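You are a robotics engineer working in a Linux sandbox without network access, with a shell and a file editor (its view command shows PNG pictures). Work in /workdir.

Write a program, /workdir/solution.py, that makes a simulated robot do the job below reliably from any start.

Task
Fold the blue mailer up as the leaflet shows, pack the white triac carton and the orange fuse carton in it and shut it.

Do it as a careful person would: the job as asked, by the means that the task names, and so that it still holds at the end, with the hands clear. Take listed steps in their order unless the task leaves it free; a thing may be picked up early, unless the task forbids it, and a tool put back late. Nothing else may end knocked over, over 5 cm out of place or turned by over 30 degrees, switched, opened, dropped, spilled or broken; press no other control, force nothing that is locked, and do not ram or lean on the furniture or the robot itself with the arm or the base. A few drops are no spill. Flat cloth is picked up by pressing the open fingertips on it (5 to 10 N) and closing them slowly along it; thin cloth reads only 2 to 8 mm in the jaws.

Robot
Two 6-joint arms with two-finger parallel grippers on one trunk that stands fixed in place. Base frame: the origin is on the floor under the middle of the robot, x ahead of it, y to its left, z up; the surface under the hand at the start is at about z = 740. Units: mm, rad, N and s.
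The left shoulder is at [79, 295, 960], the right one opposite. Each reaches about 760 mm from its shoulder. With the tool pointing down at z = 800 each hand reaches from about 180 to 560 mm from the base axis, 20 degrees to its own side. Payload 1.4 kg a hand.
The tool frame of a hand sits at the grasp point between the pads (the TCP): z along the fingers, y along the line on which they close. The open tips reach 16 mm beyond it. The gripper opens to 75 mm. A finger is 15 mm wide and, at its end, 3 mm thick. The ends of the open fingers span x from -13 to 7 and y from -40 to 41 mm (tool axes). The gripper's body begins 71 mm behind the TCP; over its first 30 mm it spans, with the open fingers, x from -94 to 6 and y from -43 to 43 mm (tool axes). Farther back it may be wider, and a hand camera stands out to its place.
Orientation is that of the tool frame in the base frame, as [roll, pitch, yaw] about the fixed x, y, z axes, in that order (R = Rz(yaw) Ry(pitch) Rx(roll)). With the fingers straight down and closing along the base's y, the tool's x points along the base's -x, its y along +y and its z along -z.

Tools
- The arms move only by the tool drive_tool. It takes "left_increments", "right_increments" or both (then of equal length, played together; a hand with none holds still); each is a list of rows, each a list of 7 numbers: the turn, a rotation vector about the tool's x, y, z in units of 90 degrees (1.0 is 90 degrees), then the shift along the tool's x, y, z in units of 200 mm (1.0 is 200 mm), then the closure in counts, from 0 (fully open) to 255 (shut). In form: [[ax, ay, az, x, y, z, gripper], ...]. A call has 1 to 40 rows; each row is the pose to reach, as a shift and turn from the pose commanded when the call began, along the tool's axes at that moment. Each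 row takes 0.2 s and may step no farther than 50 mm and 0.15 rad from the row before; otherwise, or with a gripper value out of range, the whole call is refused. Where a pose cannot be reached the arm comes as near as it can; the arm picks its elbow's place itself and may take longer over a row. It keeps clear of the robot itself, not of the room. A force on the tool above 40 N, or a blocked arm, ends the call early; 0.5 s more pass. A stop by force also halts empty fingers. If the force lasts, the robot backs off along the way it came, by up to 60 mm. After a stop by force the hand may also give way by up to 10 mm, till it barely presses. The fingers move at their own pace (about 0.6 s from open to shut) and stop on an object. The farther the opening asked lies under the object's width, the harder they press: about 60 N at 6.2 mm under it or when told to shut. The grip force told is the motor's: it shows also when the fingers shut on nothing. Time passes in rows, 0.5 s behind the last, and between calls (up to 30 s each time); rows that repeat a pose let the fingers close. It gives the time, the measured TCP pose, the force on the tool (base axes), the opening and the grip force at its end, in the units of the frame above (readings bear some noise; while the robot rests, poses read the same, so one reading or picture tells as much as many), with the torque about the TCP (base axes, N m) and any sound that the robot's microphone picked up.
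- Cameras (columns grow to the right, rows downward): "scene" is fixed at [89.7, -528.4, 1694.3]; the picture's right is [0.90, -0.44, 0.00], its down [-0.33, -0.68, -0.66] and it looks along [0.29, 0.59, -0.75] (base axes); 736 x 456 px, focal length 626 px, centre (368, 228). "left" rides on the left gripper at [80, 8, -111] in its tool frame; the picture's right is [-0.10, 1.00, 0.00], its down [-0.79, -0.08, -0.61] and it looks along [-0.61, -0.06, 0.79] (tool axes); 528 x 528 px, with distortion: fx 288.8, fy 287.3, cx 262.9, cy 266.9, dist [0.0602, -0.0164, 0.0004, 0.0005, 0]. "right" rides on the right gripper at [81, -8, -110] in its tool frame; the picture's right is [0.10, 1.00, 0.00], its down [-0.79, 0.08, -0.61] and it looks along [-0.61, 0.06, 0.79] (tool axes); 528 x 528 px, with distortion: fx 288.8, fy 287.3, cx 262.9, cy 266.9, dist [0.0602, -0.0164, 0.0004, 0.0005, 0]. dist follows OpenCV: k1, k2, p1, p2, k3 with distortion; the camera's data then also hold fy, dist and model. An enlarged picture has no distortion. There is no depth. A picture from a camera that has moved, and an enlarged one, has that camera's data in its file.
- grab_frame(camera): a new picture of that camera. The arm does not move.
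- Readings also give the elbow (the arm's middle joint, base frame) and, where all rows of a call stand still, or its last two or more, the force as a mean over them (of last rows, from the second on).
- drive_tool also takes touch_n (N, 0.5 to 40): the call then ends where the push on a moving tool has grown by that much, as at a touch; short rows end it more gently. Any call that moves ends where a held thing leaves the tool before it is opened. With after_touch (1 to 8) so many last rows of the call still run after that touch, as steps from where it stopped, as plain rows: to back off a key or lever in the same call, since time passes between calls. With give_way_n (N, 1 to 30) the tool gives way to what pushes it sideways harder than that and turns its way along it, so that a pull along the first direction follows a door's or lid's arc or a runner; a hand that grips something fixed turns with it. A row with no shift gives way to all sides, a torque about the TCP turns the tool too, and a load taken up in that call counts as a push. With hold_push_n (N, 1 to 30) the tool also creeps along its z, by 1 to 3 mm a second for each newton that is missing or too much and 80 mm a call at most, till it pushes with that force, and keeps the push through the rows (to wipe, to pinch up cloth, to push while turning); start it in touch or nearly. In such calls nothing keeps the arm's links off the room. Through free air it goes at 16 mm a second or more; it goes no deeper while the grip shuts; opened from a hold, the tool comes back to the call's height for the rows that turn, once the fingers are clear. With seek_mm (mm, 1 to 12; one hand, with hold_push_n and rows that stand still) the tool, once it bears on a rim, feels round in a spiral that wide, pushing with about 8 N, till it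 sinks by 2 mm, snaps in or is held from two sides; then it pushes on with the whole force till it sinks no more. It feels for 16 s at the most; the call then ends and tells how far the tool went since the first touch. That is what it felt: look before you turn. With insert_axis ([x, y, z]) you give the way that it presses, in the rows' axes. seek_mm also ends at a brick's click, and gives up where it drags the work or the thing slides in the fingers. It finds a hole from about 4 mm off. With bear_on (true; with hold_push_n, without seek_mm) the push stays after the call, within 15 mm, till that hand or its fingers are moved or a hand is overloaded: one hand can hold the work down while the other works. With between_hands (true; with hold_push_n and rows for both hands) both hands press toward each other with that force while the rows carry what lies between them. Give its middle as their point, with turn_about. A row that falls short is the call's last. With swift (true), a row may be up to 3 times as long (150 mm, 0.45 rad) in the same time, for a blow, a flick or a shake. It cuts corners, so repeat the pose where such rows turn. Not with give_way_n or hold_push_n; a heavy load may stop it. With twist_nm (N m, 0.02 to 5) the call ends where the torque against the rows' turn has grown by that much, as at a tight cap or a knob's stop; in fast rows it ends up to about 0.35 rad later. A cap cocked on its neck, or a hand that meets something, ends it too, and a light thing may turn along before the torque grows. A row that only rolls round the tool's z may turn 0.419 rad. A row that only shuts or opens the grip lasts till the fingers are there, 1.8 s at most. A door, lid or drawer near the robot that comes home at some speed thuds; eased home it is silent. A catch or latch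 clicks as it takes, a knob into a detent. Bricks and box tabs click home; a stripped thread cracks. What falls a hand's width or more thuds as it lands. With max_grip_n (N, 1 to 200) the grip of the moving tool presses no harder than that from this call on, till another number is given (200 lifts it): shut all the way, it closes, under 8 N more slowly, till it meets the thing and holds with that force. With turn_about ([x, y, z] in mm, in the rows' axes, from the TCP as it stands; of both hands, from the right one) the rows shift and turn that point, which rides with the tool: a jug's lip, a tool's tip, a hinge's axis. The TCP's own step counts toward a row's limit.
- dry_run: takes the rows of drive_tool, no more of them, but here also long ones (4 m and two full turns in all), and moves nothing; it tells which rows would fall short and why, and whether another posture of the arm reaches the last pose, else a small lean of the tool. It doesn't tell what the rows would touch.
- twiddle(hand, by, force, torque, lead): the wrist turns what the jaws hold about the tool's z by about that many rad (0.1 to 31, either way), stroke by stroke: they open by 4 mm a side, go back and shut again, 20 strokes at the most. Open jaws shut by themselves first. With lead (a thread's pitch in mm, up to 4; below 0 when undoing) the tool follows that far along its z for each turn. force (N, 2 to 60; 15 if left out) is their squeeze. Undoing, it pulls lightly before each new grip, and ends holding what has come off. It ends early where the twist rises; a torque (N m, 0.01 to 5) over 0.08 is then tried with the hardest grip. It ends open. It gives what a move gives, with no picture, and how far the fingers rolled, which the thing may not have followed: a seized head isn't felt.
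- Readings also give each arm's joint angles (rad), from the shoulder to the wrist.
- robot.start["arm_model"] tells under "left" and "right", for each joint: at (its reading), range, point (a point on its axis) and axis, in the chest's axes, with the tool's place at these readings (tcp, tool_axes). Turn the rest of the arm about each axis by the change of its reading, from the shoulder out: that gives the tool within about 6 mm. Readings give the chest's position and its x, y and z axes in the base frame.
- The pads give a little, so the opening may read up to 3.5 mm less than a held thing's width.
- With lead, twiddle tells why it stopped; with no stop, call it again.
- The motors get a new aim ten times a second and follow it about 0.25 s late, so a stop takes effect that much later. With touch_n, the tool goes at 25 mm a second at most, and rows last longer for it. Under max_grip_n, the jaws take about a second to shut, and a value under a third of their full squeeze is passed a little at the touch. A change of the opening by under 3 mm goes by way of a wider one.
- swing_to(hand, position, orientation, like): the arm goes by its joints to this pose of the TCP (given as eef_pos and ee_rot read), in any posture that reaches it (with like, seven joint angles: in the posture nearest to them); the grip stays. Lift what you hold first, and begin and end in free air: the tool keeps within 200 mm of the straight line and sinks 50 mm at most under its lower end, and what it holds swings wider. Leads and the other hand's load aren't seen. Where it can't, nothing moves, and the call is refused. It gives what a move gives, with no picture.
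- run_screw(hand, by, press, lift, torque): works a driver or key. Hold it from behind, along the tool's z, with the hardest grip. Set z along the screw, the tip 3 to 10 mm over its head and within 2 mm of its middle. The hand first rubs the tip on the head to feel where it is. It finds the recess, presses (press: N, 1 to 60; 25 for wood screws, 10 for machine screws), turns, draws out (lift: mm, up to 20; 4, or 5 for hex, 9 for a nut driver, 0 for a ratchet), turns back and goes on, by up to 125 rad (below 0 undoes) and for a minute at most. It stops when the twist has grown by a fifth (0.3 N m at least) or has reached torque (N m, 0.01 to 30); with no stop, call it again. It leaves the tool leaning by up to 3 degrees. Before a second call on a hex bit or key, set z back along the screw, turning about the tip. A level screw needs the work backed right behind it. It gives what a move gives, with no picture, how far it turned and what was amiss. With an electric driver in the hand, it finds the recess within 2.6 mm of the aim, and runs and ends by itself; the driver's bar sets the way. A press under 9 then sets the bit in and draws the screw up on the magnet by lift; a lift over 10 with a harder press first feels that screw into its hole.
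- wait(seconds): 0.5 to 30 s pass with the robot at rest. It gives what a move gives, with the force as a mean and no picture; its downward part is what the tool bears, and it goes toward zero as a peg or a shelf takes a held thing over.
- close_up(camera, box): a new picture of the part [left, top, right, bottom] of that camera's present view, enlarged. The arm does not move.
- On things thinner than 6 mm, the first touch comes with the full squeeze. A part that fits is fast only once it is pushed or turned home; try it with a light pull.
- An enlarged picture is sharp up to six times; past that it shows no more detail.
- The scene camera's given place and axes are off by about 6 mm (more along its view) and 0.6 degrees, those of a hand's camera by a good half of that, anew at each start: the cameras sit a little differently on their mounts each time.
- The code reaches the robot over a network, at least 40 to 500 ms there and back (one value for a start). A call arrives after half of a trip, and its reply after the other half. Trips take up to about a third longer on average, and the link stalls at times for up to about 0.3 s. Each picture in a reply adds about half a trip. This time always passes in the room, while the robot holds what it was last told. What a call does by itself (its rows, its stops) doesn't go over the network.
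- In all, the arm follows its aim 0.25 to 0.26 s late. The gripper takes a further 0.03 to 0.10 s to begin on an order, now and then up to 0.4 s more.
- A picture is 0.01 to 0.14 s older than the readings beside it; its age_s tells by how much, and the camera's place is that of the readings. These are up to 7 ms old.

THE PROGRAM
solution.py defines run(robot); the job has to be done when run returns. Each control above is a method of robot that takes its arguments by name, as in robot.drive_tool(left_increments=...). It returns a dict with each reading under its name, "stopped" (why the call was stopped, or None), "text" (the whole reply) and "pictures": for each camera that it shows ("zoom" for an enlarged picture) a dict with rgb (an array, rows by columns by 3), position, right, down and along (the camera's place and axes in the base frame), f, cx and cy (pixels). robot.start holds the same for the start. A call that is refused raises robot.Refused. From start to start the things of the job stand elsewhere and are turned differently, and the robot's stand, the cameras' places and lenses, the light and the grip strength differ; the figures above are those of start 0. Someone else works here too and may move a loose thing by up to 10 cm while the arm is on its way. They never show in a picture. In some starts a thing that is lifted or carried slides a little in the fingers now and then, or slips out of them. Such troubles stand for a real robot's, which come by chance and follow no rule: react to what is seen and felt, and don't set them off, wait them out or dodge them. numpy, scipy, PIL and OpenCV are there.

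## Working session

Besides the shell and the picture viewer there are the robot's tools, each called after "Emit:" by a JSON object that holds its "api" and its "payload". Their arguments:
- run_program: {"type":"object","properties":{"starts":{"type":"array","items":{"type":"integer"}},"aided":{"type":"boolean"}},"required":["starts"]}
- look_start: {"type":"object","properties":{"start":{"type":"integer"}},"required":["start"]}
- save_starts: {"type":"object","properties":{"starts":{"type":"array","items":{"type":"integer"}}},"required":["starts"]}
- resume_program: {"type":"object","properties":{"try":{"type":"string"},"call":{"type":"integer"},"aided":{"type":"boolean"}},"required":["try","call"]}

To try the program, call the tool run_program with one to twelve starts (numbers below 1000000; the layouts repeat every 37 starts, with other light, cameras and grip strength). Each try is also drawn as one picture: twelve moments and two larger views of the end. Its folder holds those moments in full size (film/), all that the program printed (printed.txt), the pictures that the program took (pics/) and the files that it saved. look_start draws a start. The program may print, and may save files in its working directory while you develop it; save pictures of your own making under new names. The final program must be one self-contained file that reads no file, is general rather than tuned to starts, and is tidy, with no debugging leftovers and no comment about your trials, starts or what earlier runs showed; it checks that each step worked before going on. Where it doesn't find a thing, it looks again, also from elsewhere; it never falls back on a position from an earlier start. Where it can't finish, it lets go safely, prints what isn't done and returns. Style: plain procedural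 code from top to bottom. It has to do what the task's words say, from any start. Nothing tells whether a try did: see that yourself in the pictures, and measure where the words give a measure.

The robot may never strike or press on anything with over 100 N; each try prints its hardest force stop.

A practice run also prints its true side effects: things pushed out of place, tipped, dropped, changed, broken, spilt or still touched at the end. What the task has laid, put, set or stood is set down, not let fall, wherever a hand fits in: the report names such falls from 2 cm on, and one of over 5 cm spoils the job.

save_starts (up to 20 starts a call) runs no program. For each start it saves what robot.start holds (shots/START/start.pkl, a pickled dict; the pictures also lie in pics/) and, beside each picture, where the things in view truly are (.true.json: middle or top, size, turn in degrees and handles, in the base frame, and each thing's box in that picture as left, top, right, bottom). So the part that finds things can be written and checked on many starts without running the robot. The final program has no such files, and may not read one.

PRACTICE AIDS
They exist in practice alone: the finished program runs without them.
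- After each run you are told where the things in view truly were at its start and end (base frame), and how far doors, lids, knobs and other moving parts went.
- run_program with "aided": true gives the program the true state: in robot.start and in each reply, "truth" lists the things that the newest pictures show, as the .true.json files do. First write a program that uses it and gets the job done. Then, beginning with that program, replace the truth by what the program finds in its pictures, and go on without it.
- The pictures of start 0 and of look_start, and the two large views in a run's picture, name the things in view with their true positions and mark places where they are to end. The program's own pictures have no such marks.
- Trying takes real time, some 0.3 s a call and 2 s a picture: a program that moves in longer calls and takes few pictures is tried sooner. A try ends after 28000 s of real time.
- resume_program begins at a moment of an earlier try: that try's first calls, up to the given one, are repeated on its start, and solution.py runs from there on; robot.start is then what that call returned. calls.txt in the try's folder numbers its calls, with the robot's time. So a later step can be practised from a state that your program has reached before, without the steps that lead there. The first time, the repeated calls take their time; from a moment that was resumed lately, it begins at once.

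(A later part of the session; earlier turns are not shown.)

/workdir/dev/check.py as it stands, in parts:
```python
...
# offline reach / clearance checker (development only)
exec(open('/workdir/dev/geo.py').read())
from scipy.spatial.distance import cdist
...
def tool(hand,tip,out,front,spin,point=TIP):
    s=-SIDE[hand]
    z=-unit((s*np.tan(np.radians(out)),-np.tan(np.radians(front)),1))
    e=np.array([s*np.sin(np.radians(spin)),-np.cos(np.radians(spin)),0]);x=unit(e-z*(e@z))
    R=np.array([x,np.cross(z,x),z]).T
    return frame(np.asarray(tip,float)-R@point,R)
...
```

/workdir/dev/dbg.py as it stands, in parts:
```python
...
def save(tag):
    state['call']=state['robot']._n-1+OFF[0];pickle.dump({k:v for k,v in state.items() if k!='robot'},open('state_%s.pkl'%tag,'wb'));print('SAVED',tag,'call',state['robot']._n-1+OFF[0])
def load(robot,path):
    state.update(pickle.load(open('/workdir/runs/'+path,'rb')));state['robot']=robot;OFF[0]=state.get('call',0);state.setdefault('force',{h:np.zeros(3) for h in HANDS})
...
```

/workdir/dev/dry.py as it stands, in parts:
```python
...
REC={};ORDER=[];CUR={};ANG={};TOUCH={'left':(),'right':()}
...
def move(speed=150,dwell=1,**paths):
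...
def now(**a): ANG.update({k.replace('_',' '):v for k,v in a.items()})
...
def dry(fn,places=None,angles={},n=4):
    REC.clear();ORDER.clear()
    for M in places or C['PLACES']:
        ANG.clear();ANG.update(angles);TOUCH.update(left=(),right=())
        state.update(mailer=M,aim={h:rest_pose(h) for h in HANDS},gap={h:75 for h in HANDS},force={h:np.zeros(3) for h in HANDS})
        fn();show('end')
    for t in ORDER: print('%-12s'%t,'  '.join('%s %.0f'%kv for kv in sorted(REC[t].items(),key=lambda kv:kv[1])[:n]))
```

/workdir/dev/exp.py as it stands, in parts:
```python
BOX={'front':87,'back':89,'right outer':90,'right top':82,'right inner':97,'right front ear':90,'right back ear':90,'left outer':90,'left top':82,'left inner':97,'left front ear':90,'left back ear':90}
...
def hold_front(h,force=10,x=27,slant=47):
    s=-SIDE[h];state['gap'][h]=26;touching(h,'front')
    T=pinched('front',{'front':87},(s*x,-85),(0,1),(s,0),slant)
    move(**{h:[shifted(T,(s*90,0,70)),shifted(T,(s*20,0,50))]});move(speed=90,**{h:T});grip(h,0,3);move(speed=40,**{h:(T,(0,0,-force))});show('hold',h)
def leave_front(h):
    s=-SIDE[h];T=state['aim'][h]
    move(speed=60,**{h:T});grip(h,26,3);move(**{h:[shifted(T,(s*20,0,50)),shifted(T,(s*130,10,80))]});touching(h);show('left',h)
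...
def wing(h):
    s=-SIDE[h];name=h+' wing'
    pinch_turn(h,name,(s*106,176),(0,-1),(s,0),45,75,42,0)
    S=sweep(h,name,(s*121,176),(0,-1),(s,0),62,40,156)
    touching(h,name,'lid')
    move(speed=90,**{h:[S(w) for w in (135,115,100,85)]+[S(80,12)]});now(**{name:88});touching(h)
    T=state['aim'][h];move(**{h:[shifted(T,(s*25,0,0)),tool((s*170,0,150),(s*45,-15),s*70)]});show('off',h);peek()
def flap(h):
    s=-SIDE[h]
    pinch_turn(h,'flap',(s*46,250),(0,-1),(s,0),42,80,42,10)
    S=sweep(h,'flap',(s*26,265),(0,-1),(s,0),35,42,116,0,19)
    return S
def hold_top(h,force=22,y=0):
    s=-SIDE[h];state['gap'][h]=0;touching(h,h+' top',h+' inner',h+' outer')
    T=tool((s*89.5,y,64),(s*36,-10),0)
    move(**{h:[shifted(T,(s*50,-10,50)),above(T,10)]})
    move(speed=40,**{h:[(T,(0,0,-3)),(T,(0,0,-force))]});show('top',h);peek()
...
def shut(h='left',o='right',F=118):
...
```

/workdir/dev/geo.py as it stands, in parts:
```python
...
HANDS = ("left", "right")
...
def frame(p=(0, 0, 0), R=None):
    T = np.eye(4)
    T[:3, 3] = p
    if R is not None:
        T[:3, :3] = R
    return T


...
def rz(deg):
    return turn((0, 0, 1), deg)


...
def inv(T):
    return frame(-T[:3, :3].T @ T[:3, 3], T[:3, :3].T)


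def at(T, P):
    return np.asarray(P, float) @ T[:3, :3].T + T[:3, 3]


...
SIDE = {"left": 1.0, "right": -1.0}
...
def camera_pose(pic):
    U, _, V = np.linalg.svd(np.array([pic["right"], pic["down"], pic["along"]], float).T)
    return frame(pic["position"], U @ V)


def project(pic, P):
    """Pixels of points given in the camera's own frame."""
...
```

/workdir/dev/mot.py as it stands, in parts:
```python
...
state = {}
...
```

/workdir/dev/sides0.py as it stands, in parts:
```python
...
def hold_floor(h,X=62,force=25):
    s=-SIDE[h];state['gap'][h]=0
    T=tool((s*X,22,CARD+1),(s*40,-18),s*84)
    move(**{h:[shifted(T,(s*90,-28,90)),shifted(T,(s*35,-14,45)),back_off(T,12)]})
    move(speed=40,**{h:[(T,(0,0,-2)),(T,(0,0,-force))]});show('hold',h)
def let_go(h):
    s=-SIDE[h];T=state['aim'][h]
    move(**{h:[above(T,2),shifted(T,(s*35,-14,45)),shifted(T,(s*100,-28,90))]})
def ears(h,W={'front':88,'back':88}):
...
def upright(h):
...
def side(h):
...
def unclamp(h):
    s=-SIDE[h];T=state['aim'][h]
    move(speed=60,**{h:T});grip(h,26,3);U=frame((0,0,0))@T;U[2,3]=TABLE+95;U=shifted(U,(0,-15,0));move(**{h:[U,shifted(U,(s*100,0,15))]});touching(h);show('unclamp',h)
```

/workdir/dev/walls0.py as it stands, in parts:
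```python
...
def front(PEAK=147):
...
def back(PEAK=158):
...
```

View /tmp/m1.png

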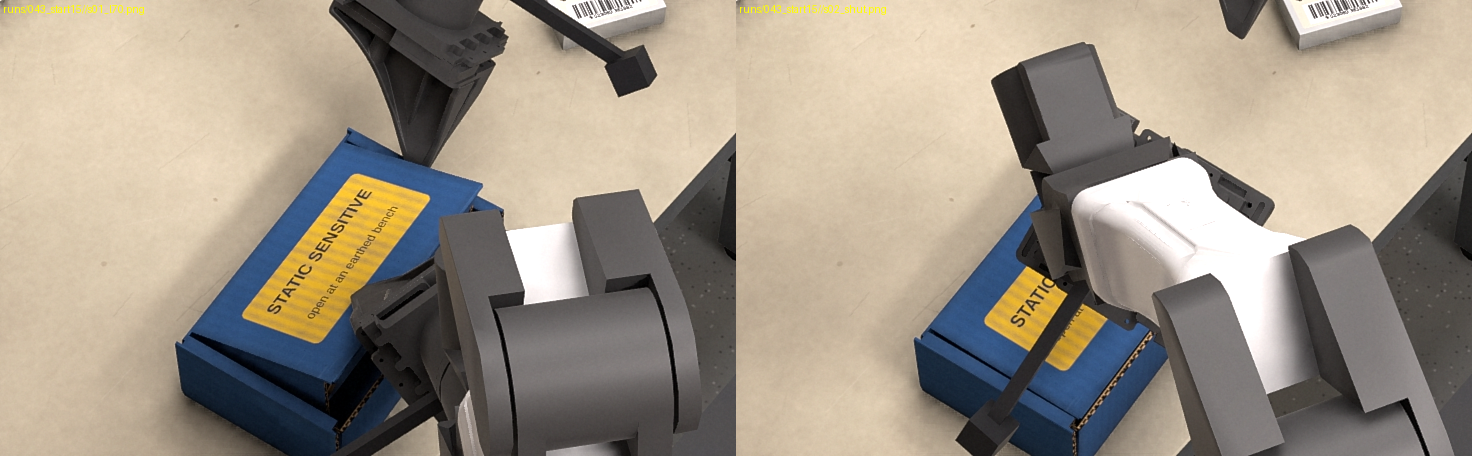

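```bash
cd /workdir; python3 - <<'E'
import pickle,numpy as np
np.set_printoptions(precision=1,suppress=True,linewidth=180)
for r,a,b in (('040_start15',0,40),('043_start15',20,60)):
    L=pickle.load(open('runs/%s/log.pkl'%r,'rb'));print(r)
    for h,t,c,q,F,M,j in L[a:b]:
        if r[:3]=='043' or t>520: print(h[0],'%.1f'%t,np.degrees(c-q),F)
E
sed -n 320,327p runs/043_start15/calls.txt | cut -c1-300
```

```text
040_start15
l 521.7 [-0.2 -0.6  0.1 -1.2 -0.1  0.3] [-0.7, -1.9, -3.1]
r 523.0 [ 0.   2.   1.1  0.2 -1.9  0.1] [2.3, 0.3, 3.1]
r 524.1 [-0.   3.4  2.1  1.1 -3.4  0.4] [1.4, 0.5, 10.3]
r 531.2 [ 0.1 -0.7 -0.6 -0.1 -0.2  0.2] [0.3, 0.6, -2.8]
r 533.5 [-0.2  1.5 -0.8  0.4  0.4  0.3] [-7.3, -2.5, -1.5]
043_start15
l 507.1 [ 0.1  1.5 -0.3 -1.4  0.1 -1.2] [-6.9, 1.9, 2.7]
l 508.5 [-0.6  0.1  1.5 -0.7  0.6  0. ] [4.8, 0.5, 3.8]
l 509.8 [-0.8  0.6  2.   0.   0.2  0.5] [4.9, 0.9, 4.8]
l 511.4 [-0.2  1.3  0.7  1.  -0.3 -0.2] [-3.5, 1.6, 2.1]
l 512.7 [-0.5  0.9  1.2  0.9  0.6  0.6] [3.1, -0.3, 5.9]
l 513.6 [ -4.3  -2.2  12.  -14.5   6.9  -0.1] [-5.1, 1.0, 0.2]
l 514.8 [-2.8 -0.5  8.5 -9.3  4.3 -0.2] [-1.8, 1.3, 1.7]
r 514.8 [  0.4   5.6   3.4   4.6 -11.1   2.7] [1.8, -0.2, 0.5]
l 516.0 [-0.3  0.6  1.8  0.2  1.  -0.3] [1.8, -0.4, 4.5]
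r 516.0 [ 0.1  5.1  3.4  4.  -8.9  2.1] [-1.7, -0.5, 17.5]
l 518.1 [-0.4  1.1  1.2  0.6  1.5 -0.2] [-4.9, 2.2, 5.8]
l 519.2 [-0.2  1.   1.4  0.4  1.4  0.1] [-1.5, 0.6, 5.9]
l 520.7 [-0.4  1.   1.1  0.3  2.  -0.4] [1.6, -0.1, 5.5]
l 522.3 [-0.1  1.   1.   0.5  1.5 -0.5] [-0.5, 1.1, 3.4]
l 523.9 [-0.2  1.3  0.8  0.3  1.8 -0.4] [1.5, -0.4, 6.5]
l 527.0 [-0.4  0.3  0.9  2.2 -0.4  0.9] [-1.8, 1.3, 1.3]
l 528.3 [-0.6  0.7  1.8  1.2  0.9  1.2] [2.9, 0.3, 4.1]
l 529.6 [-0.5  1.   1.5  1.1  1.4  1. ] [0.4, -0.8, 6.2]
l 530.7 [-0.4  2.4  2.4  4.1  2.1  1.3] [0.4, 0.7, 12.5]
l 537.8 [-0.3 -1.6 -0.2 -0.6  0.4  0.3] [-0.1, 0.2, -3.3]
l 539.7 [-0.  -1.4 -0.1 -0.3  0.3 -0.3] [0.0, -1.3, -2.8]
r 541.4 [ 0.  -0.7 -0.7  0.5 -0.2 -0. ] [-0.6, 0.7, -1.1]
r 543.0 [-0.6 -0.9 -0.4 -0.2  2.2  0.5] [-0.9, 1.0, -2.0]
320 511.5 s grab_frame
321 512.7 s drive_tool
322 512.8 s grab_frame
323 513.6 s drive_tool
324 514.8 s drive_tool
325 516.0 s drive_tool
326 516.0 s grab_frame
327 518.1 s drive_tool
```

```bash
cd /workdir; python3 - <<'E'
import pickle,numpy as np
np.set_printoptions(precision=1,suppress=True,linewidth=180)
for r,a,b in (('040_start15',14,40),):
    L=pickle.load(open('runs/%s/log.pkl'%r,'rb'));print(r)
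    for h,t,c,q,F,M,j in L[a:b]:
        print(h[0],'%.1f'%t,np.degrees(c),np.degrees(c-q),F)
E
grep -rh "NOTE" runs/*/printed.txt | sed 's/row [0-9]*/row N/g' | cut -c1-200 | sort | uniq -c | sort -rn | head -20
```

```text
040_start15
r 496.0 [ 40.5  34.6  27.3 -97.1  38.3  47.2] [ 0.3  0.1 -0.  -0.7 -0.7 -0.5] [-0.2, -1.0, 2.5]
r 497.4 [ 40.5  34.6  27.3 -97.1  38.3  47.2] [ 0.3  0.2 -0.1 -0.1 -0.7 -0.5] [1.2, -0.1, 1.8]
r 499.4 [ 19.4  16.7  27.6 -63.6  47.5  72.7] [-0.1 -1.1 -0.6 -0.3  0.3 -0.2] [-0.2, 0.5, -2.6]
l 501.1 [-18.9  23.6   7.8 -43.  -30.1 -60.3] [-0.3  0.3  0.8  1.3  1.2  0.2] [4.0, -0.5, 1.8]
l 502.3 [-21.   17.8  19.3 -50.8 -27.  -58.7] [-0.1  1.   1.3  2.9  1.   0.3] [1.2, 0.1, 4.2]
l 503.6 [-24.   11.3  32.7 -61.9 -22.4 -57.3] [-0.   1.4  1.7  4.7  1.3  0.8] [4.5, -1.3, 4.7]
l 505.3 [-26.6   6.4  41.7 -73.9 -18.3 -56.7] [-0.1  0.8  1.8  4.   1.3  0.9] [-3.0, 2.8, 0.9]
l 506.8 [-26.6   6.4  41.7 -73.9 -18.3 -56.7] [-0.3  0.7  1.8  3.2  1.   0.8] [1.7, -2.1, 2.9]
r 506.8 [ 19.4  16.7  27.6 -63.6  47.5  72.7] [-0.  -0.9  0.1 -0.8  0.2 -0.3] [-0.7, 0.9, -2.2]
l 508.6 [-29.5   2.8  49.8 -87.1 -14.  -56.5] [-0.2  0.2  1.3  1.3  0.5  0.5] [4.8, -0.8, 1.5]
l 510.7 [ -32.8    1.7   57.4 -100.4   -9.5  -56.9] [-0.3  0.4  1.1  0.8 -0.4  0.1] [2.2, -0.4, 2.5]
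l 512.9 [ -37.8    9.1   67.7 -122.2   -2.6  -58. ] [ 0.   1.5  0.6  2.  -0.8  0. ] [0.6, -2.2, 4.3]
r 516.0 [ 33.9  34.7  -4.9 -49.9  32.9  34.8] [ 0.3  1.2 -1.  -0.  -0.5 -0.4] [-4.1, -2.1, 0.5]
r 516.9 [ 35.8  37.9   2.4 -57.8  31.7  32.9] [ 2.   3.7  6.5 -8.  -1.4 -2.3] [0.3, -0.5, -0.9]
l 518.7 [ -37.8    9.1   67.7 -122.2   -2.6  -58. ] [-0.2  0.6  0.6  1.7 -0.   0.6] [-0.1, -1.7, 3.9]
r 518.7 [ 35.8  37.9   2.4 -57.8  31.7  32.9] [ 0.3  2.1  0.5 -0.3 -0.7 -0.2] [0.6, -0.8, 2.8]
l 521.7 [ -7.8 -31.3  75.8 -90.  -24.7 -78.5] [-0.2 -0.6  0.1 -1.2 -0.1  0.3] [-0.7, -1.9, -3.1]
r 523.0 [ 35.9  39.1   4.5 -60.4  30.9  32.8] [ 0.   2.   1.1  0.2 -1.9  0.1] [2.3, 0.3, 3.1]
r 524.1 [ 35.9  41.3   6.1 -59.9  28.5  33.2] [-0.   3.4  2.1  1.1 -3.4  0.4] [1.4, 0.5, 10.3]
r 531.2 [ 35.7  36.3   2.4 -60.5  32.4  32.9] [ 0.1 -0.7 -0.6 -0.1 -0.2  0.2] [0.3, 0.6, -2.8]
r 533.5 [ 32.6  41.4 -18.4 -42.1  33.9  36.3] [-0.2  1.5 -0.8  0.4  0.4  0.3] [-7.3, -2.5, -1.5]
      9    NOTE stopped in row N (left hand): the held thing left the tool; the commanded pose is now the measured one ['stopped in row N (left hand): the held thing left the tool; the commanded pose is now t
      5    NOTE None ["right hand out of reach, approached as far as the arm can: row N (row N: the arm would meet the robot's body; short by 8.0 mm and 0.017 rad)"]
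      3    NOTE None ['heard: click, click']
      3    NOTE None ["right hand out of reach, approached as far as the arm can: row N (row N: the arm would meet the robot's body; short by 9.0 mm and 0.017 rad)"]
      2    NOTE None ["right hand out of reach, approached as far as the arm can: row N (row N: the arm would meet the robot's body; short by 7.0 mm and 0.017 rad)"]
      1    NOTE stopped in row N (right hand): the held thing left the tool; the commanded pose is now the measured one ['stopped in row N (right hand): the held thing left the tool; the commanded pose is now
      1    NOTE None ['the left forearm leant on something, up to 6 N']
      1    NOTE None ['the left forearm leant on something, up to 11 N']
      1    NOTE None ['right hand out of reach, approached as far as the arm can: row N (row N: the arm would meet the other arm; short by 17.0 mm and 0.052 rad)']
      1    NOTE None ['left hand out of reach, approached as far as the arm can: row N (row N: the arm would meet the other arm; short by 16.0 mm and 0.0 rad)']
      1    NOTE None ['left hand out of reach, approached as far as the arm can: row N (row N: joint 4 at its end (1 is at the shoulder); short by 8.0 mm and 0.0 rad)']
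      1    NOTE None ["right hand out of reach, approached as far as the arm can: row N (row N: the arm would meet the robot's body; short by 8.0 mm and 0.087 rad)"]
      1    NOTE None ["right hand out of reach, approached as far as the arm can: row N (row N: the arm would meet the robot's body; short by 7.0 mm and 0.07 rad)"]
      1    NOTE None ["right hand out of reach, approached as far as the arm can: row N (row N: the arm would meet the robot's body; short by 6.0 mm and 0.0 rad)"]
      1    NOTE None ["right hand out of reach, approached as far as the arm can: row N (row N: the arm would meet the robot's body; short by 5.0 mm and 0.052 rad)"]
      1    NOTE None ["right hand out of reach, approached as far as the arm can: row N (row N: the arm would meet the robot's body; short by 4.0 mm and 0.07 rad)"]
      1    NOTE None ["right hand out of reach, approached as far as the arm can: row N (row N: the arm would meet the robot's body; short by 3.0 mm and 0.052 rad)"]
      1    NOTE None ["right hand out of reach, approached as far as the arm can: row N (row N: the arm would meet the robot's body; short by 3.0 mm and 0.0 rad)"]
      1    NOTE None ["right hand out of reach, approached as far as the arm can: row N (row N: the arm would meet the robot's body; short by 16.0 mm and 0.087 rad)"]
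      1    NOTE None ["right hand out of reach, approached as far as the arm can: row N (row N: the arm would meet the robot's body; short by 13.0 mm and 0.07 rad)"]
```

```bash
cd /workdir; cat mont.py; python3 mont.py /tmp/m1.png 4 0.62 $(for i in 0 1 2 3 4 5 6 7 8 9 10 11 12 13 14 15 16 17 18 19; do ls shots/$i/pics/*scene.png; done); python3 - <<'E'
import json,glob,pickle,numpy as np
for i in range(20):
    T={}
    for f in glob.glob('/workdir/shots/%d/pics/*.true.json'%i):
        j=json.load(open(f))
        for t in (j if isinstance(j,list) else j['things']): T[t['name']]=t
    s=pickle.load(open('/workdir/shots/%d/start.pkl'%i,'rb'))
    def g(n): return '%4d %4d %4d'%(*T[n]['centre'][:2],T[n]['yaw']) if n in T else '      -       '
    oth=sorted((t for n,t in T.items() if 'centre' in t and 'mailer' not in n and 'carton' not in n),key=lambda t:-t['centre'][1])
    print('%2d'%i,g('blue mailer'),'|',g('white triac carton'),'|',g('orange fuse carton'),'|',np.round(s['left_eef_pos']),np.round(s['right_eef_pos']),[(t['name'][:12],*map(int,t['centre'][:2])) for t in oth[:2]])
E
```

```text
import sys
from PIL import Image, ImageDraw
def mont(files,out,cols=3,scale=1.0,labels=None):
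    ims=[Image.open(f).convert('RGB') if isinstance(f,str) else f for f in files]
    ims=[i.resize((int(i.width*scale),int(i.height*scale)),Image.LANCZOS) for i in ims]
    w=max(i.width for i in ims);h=max(i.height for i in ims)
    rows=(len(ims)+cols-1)//cols
    M=Image.new('RGB',(w*cols,h*rows))
    for k,i in enumerate(ims):
        M.paste(i,((k%cols)*w,(k//cols)*h))
        l=labels[k] if labels else (files[k] if isinstance(files[k],str) else str(k))
        ImageDraw.Draw(M).text(((k%cols)*w+3,(k//cols)*h+3),l[-40:],fill=(255,255,0))
    M.save(out)
if __name__=='__main__':
    mont(sys.argv[4:],sys.argv[1],int(sys.argv[2]),float(sys.argv[3]))
 0  379  131 -107 |       -        |  470 -114  -42 | [333. 212. 952.] [ 343. -504.  954.] [('scrap tray', 335, -405), ('cartridge fu', 413, -580)]
 1  400   34 -110 |  378 -233 -153 |  561 -236  -49 | [359. 474. 951.] [ 321. -228.  952.] [('scorched pro', 335, -325), ('chip stand', 335, -325)]
 2  368   98  -85 |  603 -196   68 |  418 -261   35 | [ 275.  447. 1020.] [ 353. -228.  952.] [('scorched pro', 335, -325), ('chip stand', 335, -325)]
 3  392   69 -108 |  323 -235 -163 |  423 -233   35 | [311. 119. 993.] [ 296. -559.  954.] [('finned coole', 503, -420), ('red thumb nu', 503, -470)]
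 4  475   79  -51 |  632 -191    2 |  458 -148   18 | [316.  96. 952.] [ 319. -537.  954.] [('scorched pro', 435, -325), ('scrap tray', 435, -505)]
 5  368  197  -80 |  314  -40  117 |  589   28 -171 | [ 347.  237. 1007.] [ 300. -400.  980.] [('red thumb nu', 503, -320), ('scrap tray', 335, -355)]
 6  362  169  -89 |  530  -71 -101 |  431 -131 -103 | [ 293.  165. 1001.] [ 286. -432. 1017.] [('red thumb nu', 503, -370), ('scrap tray', 335, -405)]
 7  334  206  -95 |  323 -107  -31 |  479  -70   49 | [334. 214. 952.] [ 372. -453.  952.] [('finned coole', 503, -320), ('red thumb nu', 503, -370)]
 8  296   40  -97 |  394 -252  -95 |  291 -244   77 | [371. 456. 951.] [ 285. -174.  992.] [('scorched pro', 285, -325), ('chip stand', 285, -325)]
 9  396   77  -65 |  496 -202  170 |  618  -65   93 | [315. 108. 953.] [ 324. -526.  953.] [('red thumb nu', 503, -420), ('scrap tray', 335, -455)]
10  403  125 -101 |  602 -236 -163 |  494 -170  103 | [319.  96. 953.] [ 323. -526.  953.] [('scrap tray', 385, -455), ('cartridge fu', 463, -630)]
11  490   36 -123 |  525 -308  157 |  621 -211  -34 | [357. 476. 952.] [ 236. -491. 1004.] [('scorched pro', 435, -375), ('chip stand', 435, -375)]
12  373  213 -107 |  450 -176 -105 |  554  -33  -46 | [ 326.  228. 1007.] [ 292. -420.  951.] [('scorched pro', 335, -225), ('chip stand', 335, -225)]
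13  394  131  -93 |  532 -106  108 |  369 -143 -178 | [351. 182. 952.] [ 342. -506.  953.] [('red thumb nu', 503, -420), ('scrap tray', 335, -455)]
14  353  217  -89 |  314  -62  -84 |  563  -55  113 | [319. 231. 952.] [ 297. -402.  950.] [('scrap tray', 335, -355), ('cartridge fu', 413, -530)]
15  395   89  -86 |  431 -225 -122 |  676 -140  146 | [318.  98. 952.] [ 316. -534.  952.] [('scrap tray', 385, -505), ('cartridge fu', 419, -680)]
16  344  189  -91 |  406 -176  -93 |  537  -52   33 | [324. 225. 951.] [ 286. -427.  953.] [('red thumb nu', 503, -370), ('scrap tray', 335, -405)]
17  445   59  -83 |  737 -190  -68 |  563 -239  164 | [308. 127. 952.] [ 304. -546.  953.] [('scrap tray', 435, -505), ('cartridge fu', 513, -680)]
18  444  114  -94 |  422 -176  -90 |  607 -224  -84 | [316. 103. 975.] [ 322. -533.  954.] [('red thumb nu', 553, -420), ('scrap tray', 385, -455)]
19  389  195  -80 |  512 -124  123 |  358 -125  -51 | [344. 264. 952.] [ 359. -475.  950.] [('red thumb nu', 503, -370), ('scrap tray', 335, -405)]
```

View /tmp/m1.png

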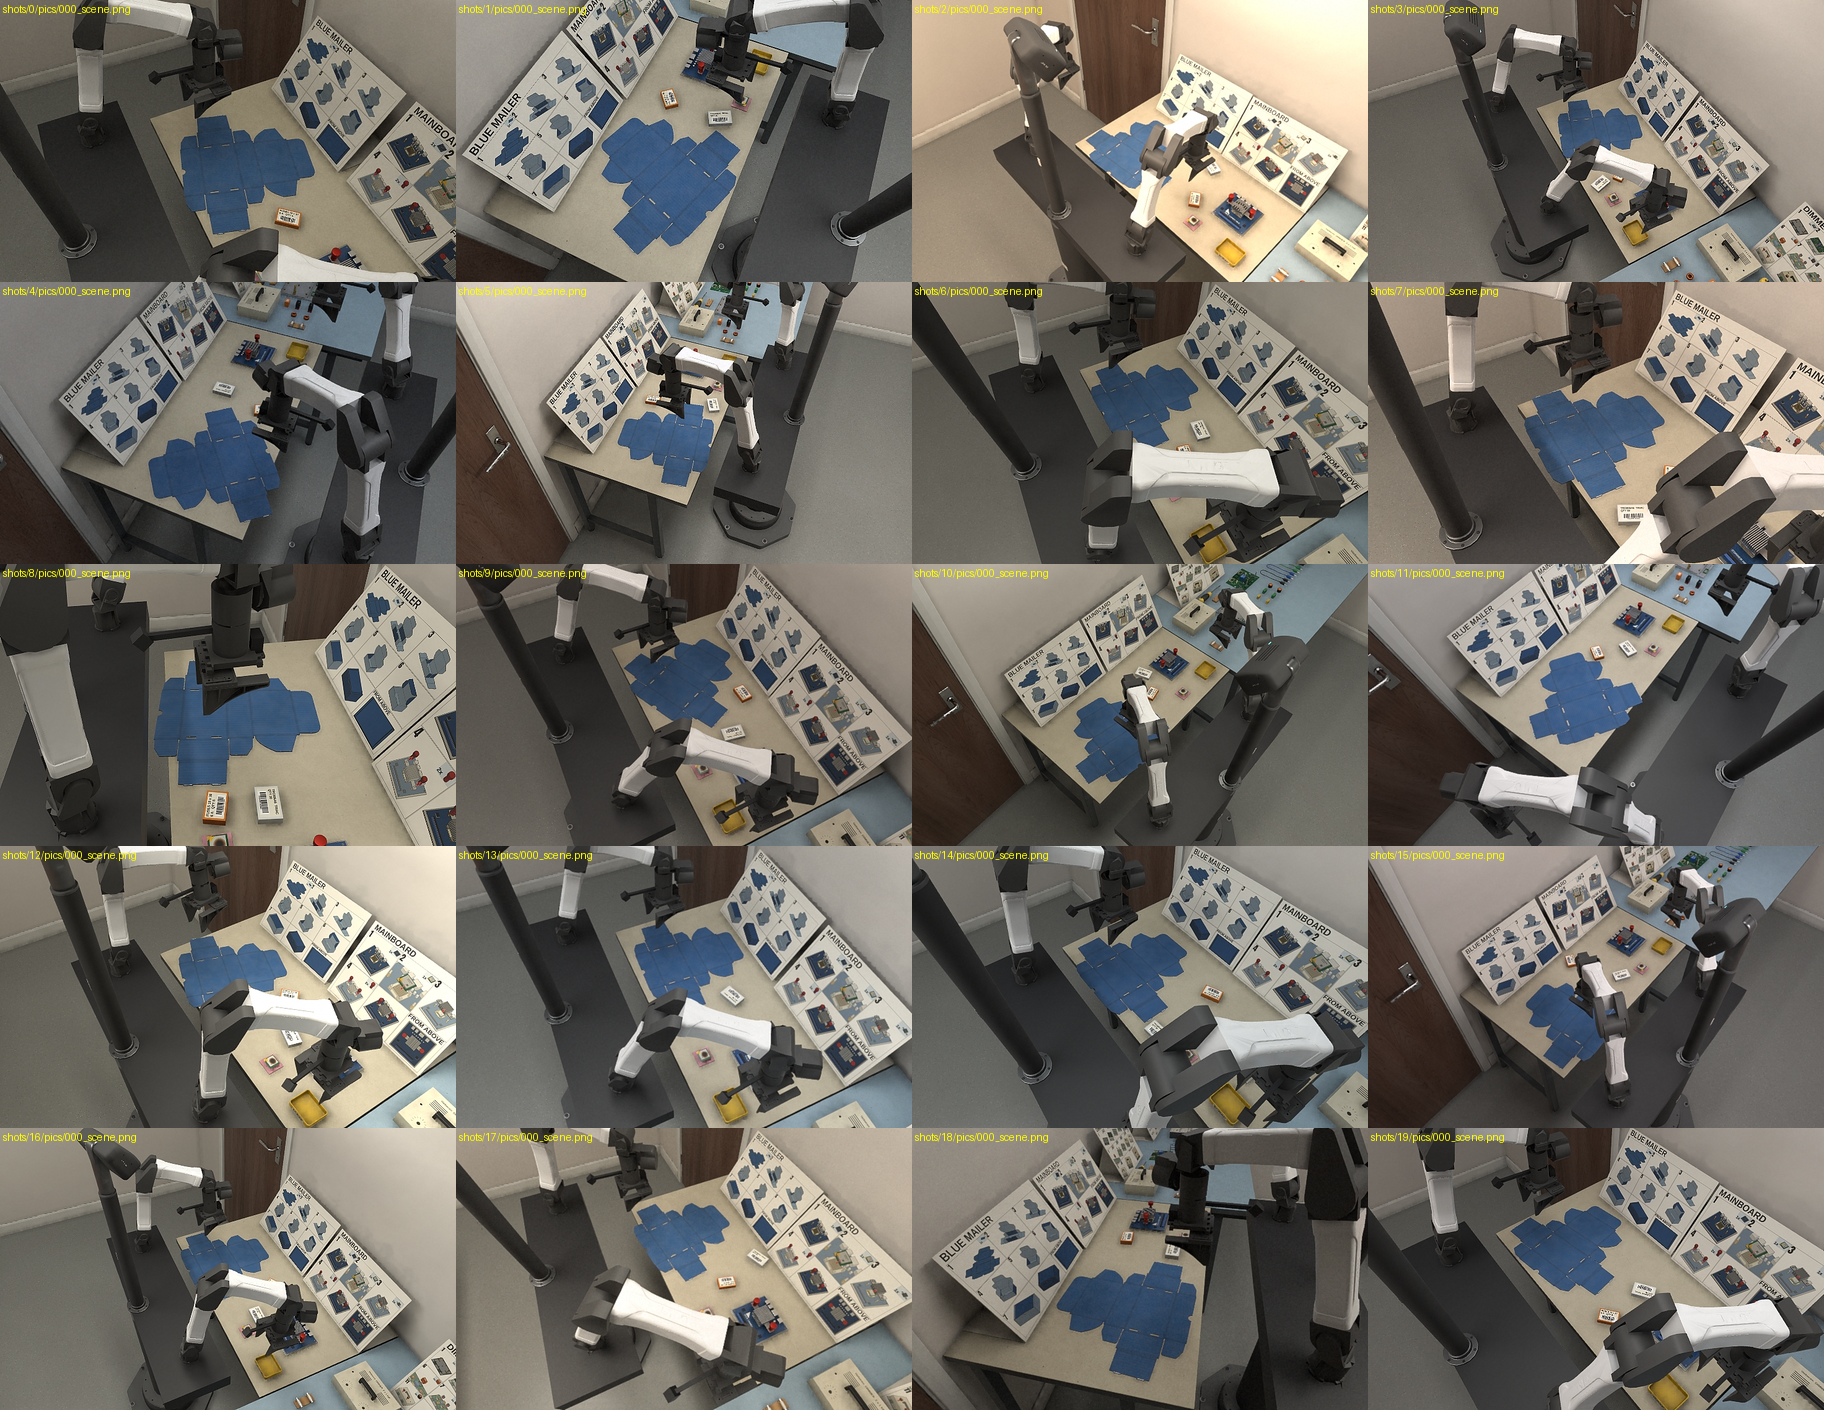

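```bash
cd /workdir; python3 mont.py /tmp/m1.png 4 0.8 $(for i in 2 4 5 8; do ls shots/$i/pics/*left.png shots/$i/pics/*right.png; done)
```

```text
(no output)
```

View /tmp/m1.png

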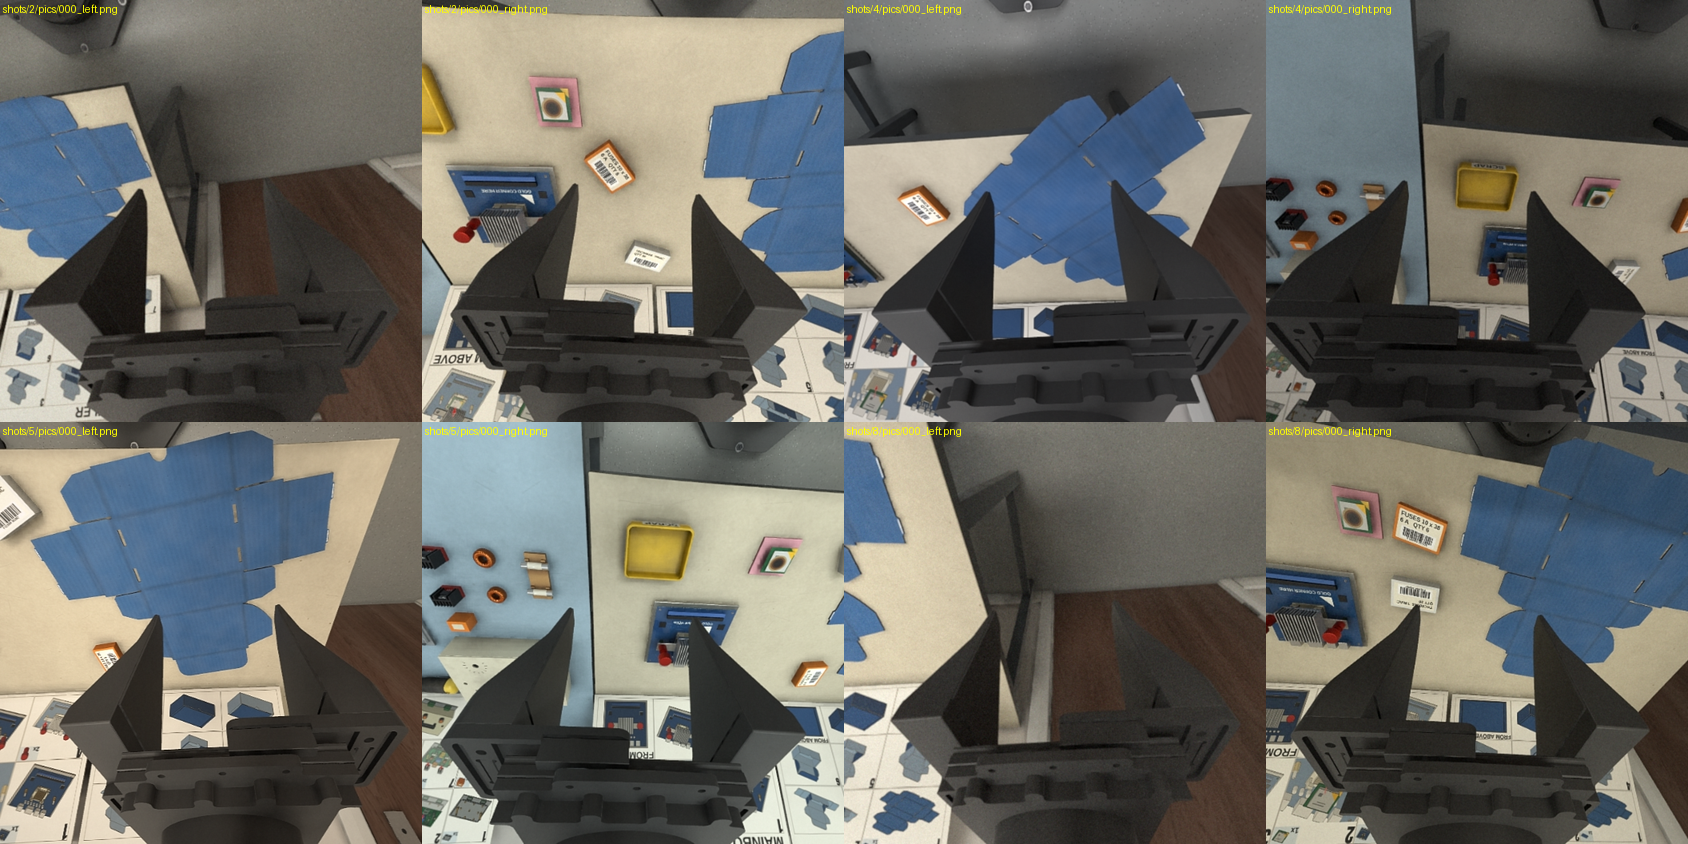

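```bash
cd /workdir; cat > /tmp/d6.py <<'E'
exec(open('/workdir/dev/dry.py').read())
_show=show
def show(tag,*a,**k): _show(sys._getframe(1).f_code.co_name[:5]+' '+tag+' '+(a[0][0] if a else '')+PH[0])
PH=['']
def f():
    PH[0]='';state['aim']={h:tool((-SIDE[h]*190,-20,130),(-SIDE[h]*30,-20),0) for h in HANDS}
    front();back();PH[0]='R';hold_floor('left');ears('right');upright('right');side('right');PH[0]='L';let_go('left');ears('left');side('left');unclamp('left');unclamp('right')
    now(**BOX);PH[0]='W'
    hold_front('left');wing('right');leave_front('left');hold_front('right');wing('left');PH[0]='F';leave_front('right');hold_top('right')
    move(left=tool((-130,20,250),(-35,-10),-70));flap('left');PH[0]='S';shut()
import io,contextlib
for c in eval(sys.argv[1]):
    with contextlib.redirect_stdout(io.StringIO()): dry(f,places=[frame((c[0],c[1],740),rz(c[2]))])
    print(c,'; '.join('%s: %s %.0f'%(t,k,v) for t in ORDER for k,v in REC[t].items() if (':q' in k and v<1) or (('guard' in k or k=='arms') and v<3)))
E
python3 /tmp/d6.py "[(380,100,-90),(360,35,-90),(360,140,-90),(412,35,-90),(412,140,-90),(392,160,-90),(392,190,-90)]"
```

```text
(380, 100, -90) 
(360, 35, -90) scoop tilt r: r:rails-guard -6; scoop on r: r:rails-guard -2
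(360, 140, -90) scoop tilt r: r:rails-guard -6; scoop on r: r:rails-guard -2; leave left lW: l:q5 -7; hold_ hold rW: l:q5 -7; pinch pre lW: l:q5 -1; tell l66 lS: l:q2 -2; tell l71 lS: l:q2 -7
(412, 35, -90) front f145 r: r:q3 -17
(412, 140, -90) pinch pre lF: l:q3 -6
(392, 160, -90) leave left lW: l:q5 -10; hold_ hold rW: l:q5 -10; pinch pre lW: l:q5 -4; pinch pre lF: l:q3 -7
(392, 190, -90) scoop edge r: arms -1; scoop up r: arms 2; hold_ hold lW: l:q5 -7; leave left lW: l:q5 -21; hold_ hold rW: l:q5 -21; pinch pre lW: l:q5 -14; pinch pre lW: l:q3 -6; pinch pre lF: l:q3 -15
```

```bash
cd /workdir; time python3 /tmp/d6.py "[(364,60,-84),(364,100,-84),(364,130,-84),(392,60,-84),(392,130,-84),(392,130,-90),(392,130,-96),(408,60,-84),(408,60,-90),(408,60,-96),(408,90,-90),(408,120,-90),(408,90,-96)]"; python3 - <<'E'
import pickle,numpy as np,cv2
exec(open('/workdir/dev/geo.py').read())
from PIL import Image
ims=[]
for i in (4,11,12,8):
    s=pickle.load(open('/workdir/shots/%d/start.pkl'%i,'rb'));p=s['pictures']['scene']
    X,Y=np.meshgrid(np.arange(900,100,-2.),np.arange(600,-500,-2.),indexing='ij')
    uv=project(p,at(inv(camera_pose(p)),np.stack([X,Y,0*X+740],-1))).astype(np.float32)
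    im=cv2.remap(np.ascontiguousarray(p['rgb']),uv[...,0],uv[...,1],cv2.INTER_LINEAR)
    for x in range(200,900,100): cv2.putText(im,str(x),(0,(900-x)//2),0,0.35,(255,255,0));im[(900-x)//2,::6]=(255,255,0)
    for y in range(-400,600,100): cv2.putText(im,str(y),((600-y)//2,395),0,0.35,(255,255,0));im[::6,(600-y)//2]=(255,255,0)
    ims.append(im)
Image.fromarray(np.vstack([np.hstack(ims[:2]),np.hstack(ims[2:])])).save('/tmp/m1.png')
E
```

```text
(364, 60, -84) scoop tilt r: r:rails-guard 0; front f145 r: r:q3 -5
(364, 100, -84) scoop tilt r: r:rails-guard 0; front f145 r: r:q3 -3; pinch peak lF: l:q3 -2
(364, 130, -84) scoop tilt r: r:rails-guard 0; front f145 r: r:q3 -12; pinch peak lF: l:q3 -4; tell l71 lS: l:q2 -3
(392, 60, -84) front f145 r: r:q3 -37
(392, 130, -84) 
(392, 130, -90) 
(392, 130, -96) leave left lW: l:q5 -9; hold_ hold rW: l:q5 -9; pinch pre lW: l:q5 -4; pinch pre lW: l:q3 -2; pinch pre lF: l:q3 -12
(408, 60, -84) front f145 r: r:q3 -39
(408, 60, -90) front f145 r: r:q3 -9
(408, 60, -96) pinch pre lF: l:q3 -2
(408, 90, -90) front f145 r: r:q3 -13
(408, 120, -90) pinch pre lF: l:q3 0
(408, 90, -96) pinch pre lF: l:q3 -8
real	0m19.103s
user	0m18.933s
sys	0m0.067s
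```

View /tmp/m1.png

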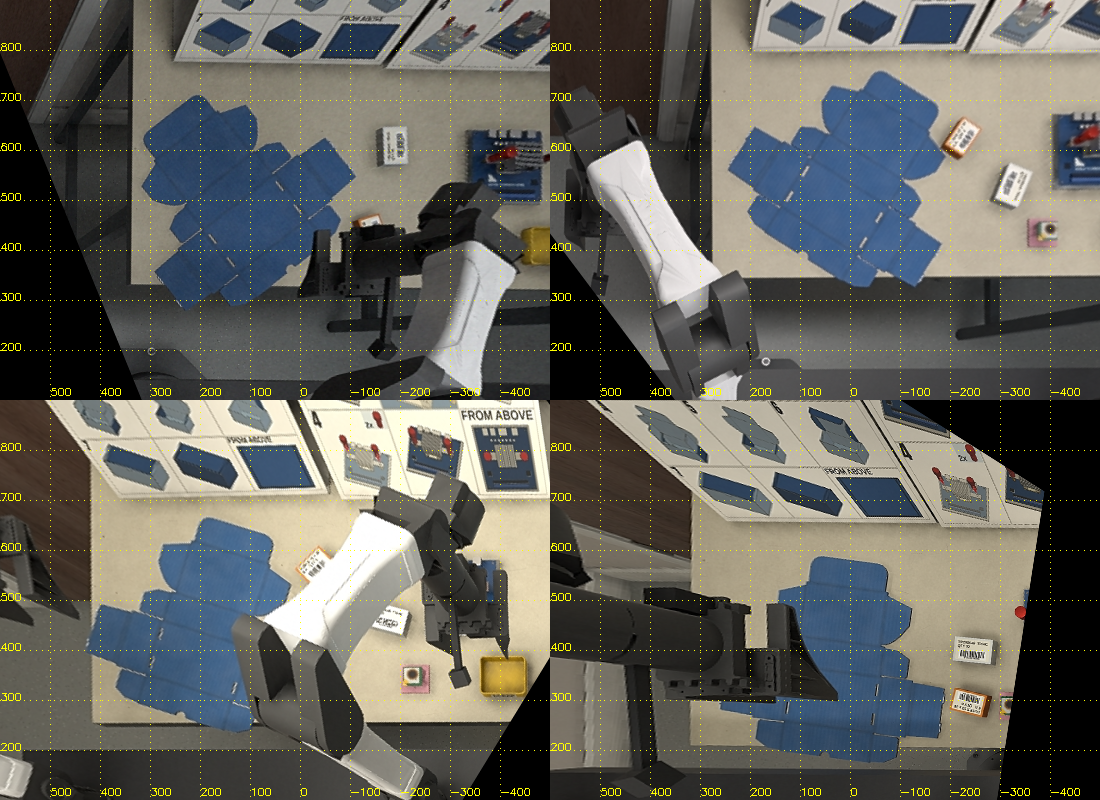

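```bash
cd /workdir; cat > /tmp/d7.py <<'E'
exec(open('/tmp/d6.py').read().split("import io")[0])
PTS=[]
def check_now(moving):
    for h in HANDS:
        T=inv(state['mailer'])@state['aim'][h]
        for P in C['gripper'](state['gap'][h]): 
            Q=at(T,P[:,:3]);Q[:,2]-=P[:,3];PTS.append(Q[Q[:,2]<75])
dry(f,places=[frame((385,120,740),rz(-88))],n=0)
P=np.vstack(PTS)
print('     '+' '.join('%3d'%x for x in range(100,400,20)))
for y in range(260,-180,-20):
    print('%4d '%y+' '.join('%3s'%(int(P[m,2].min()) if (m:=(abs(P[:,0]-x)<12)&(abs(P[:,1]-y)<12)).any() else '.') for x in range(100,400,20)))
E
python3 /tmp/d7.py | tail -23
```

```text
     100 120 140 160 180 200 220 240 260 280 300 320 340 360 380
 260   .   .   .   .   .   .   .   .   .   .   .   .   .   .   .
 240   .   .   .   .   .   .   .   .   .   .   .   .   .   .   .
 220   .   .  62   .  61  74  73   .   .   .   .   .   .   .   .
 200   .  48  48  48  55  60  64   .   .   .   .   .   .   .   .
 180  30  30  40  42  40  46  52  58   .   .   .   .   .   .   .
 160  27  25  33  37  39  46  51  58  74   .   .   .   .   .   .
 140  65  62  62  50  43  43  41  41  65   .   .   .   .   .   .
 120   .  21  24  31  35  41  42  26  26   .   .   .   .   .   .
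 100  45  19  24  28  34  39  35  26  26  53   .   .   .   .   .
  80  39  22  19  27  32  37  35  31  27  45   .   .   .   .   .
  60  19  19  19  26  32  37  40  33  28  46   .   .   .   .   .
  40  19  10  19  28  19  19  29  31  28  46   .   .   .   .   .
  20  22  21  25  25  19  19   9  15  44  69   .   .   .   .   .
   0  13  27  31  10  15   9   0   5  33  33   .   .   .   .   .
 -20  22  21  24  10  16   9   0   5  28  33   .   .   .   .   .
 -40  30  21  20  28  35  37  33  32  28  45   .   .   .   .   .
 -60  43  24  20  27  34  40  37  32  27  45   .   .   .   .   .
 -80  47  19  22  29  30  30  35  29  26  45   .   .   .   .   .
-100  51  19  23  35  39  44  38  29  44   .   .   .   .   .   .
-120  35  64  45  48  48  44  40  53   .   .   .   .   .   .   .
-140  32  74  63  60  53  49  65  70   .   .   .   .   .   .   .
-160  35   .  72   .   .  74   .   .   .   .   .   .   .   .   .
```

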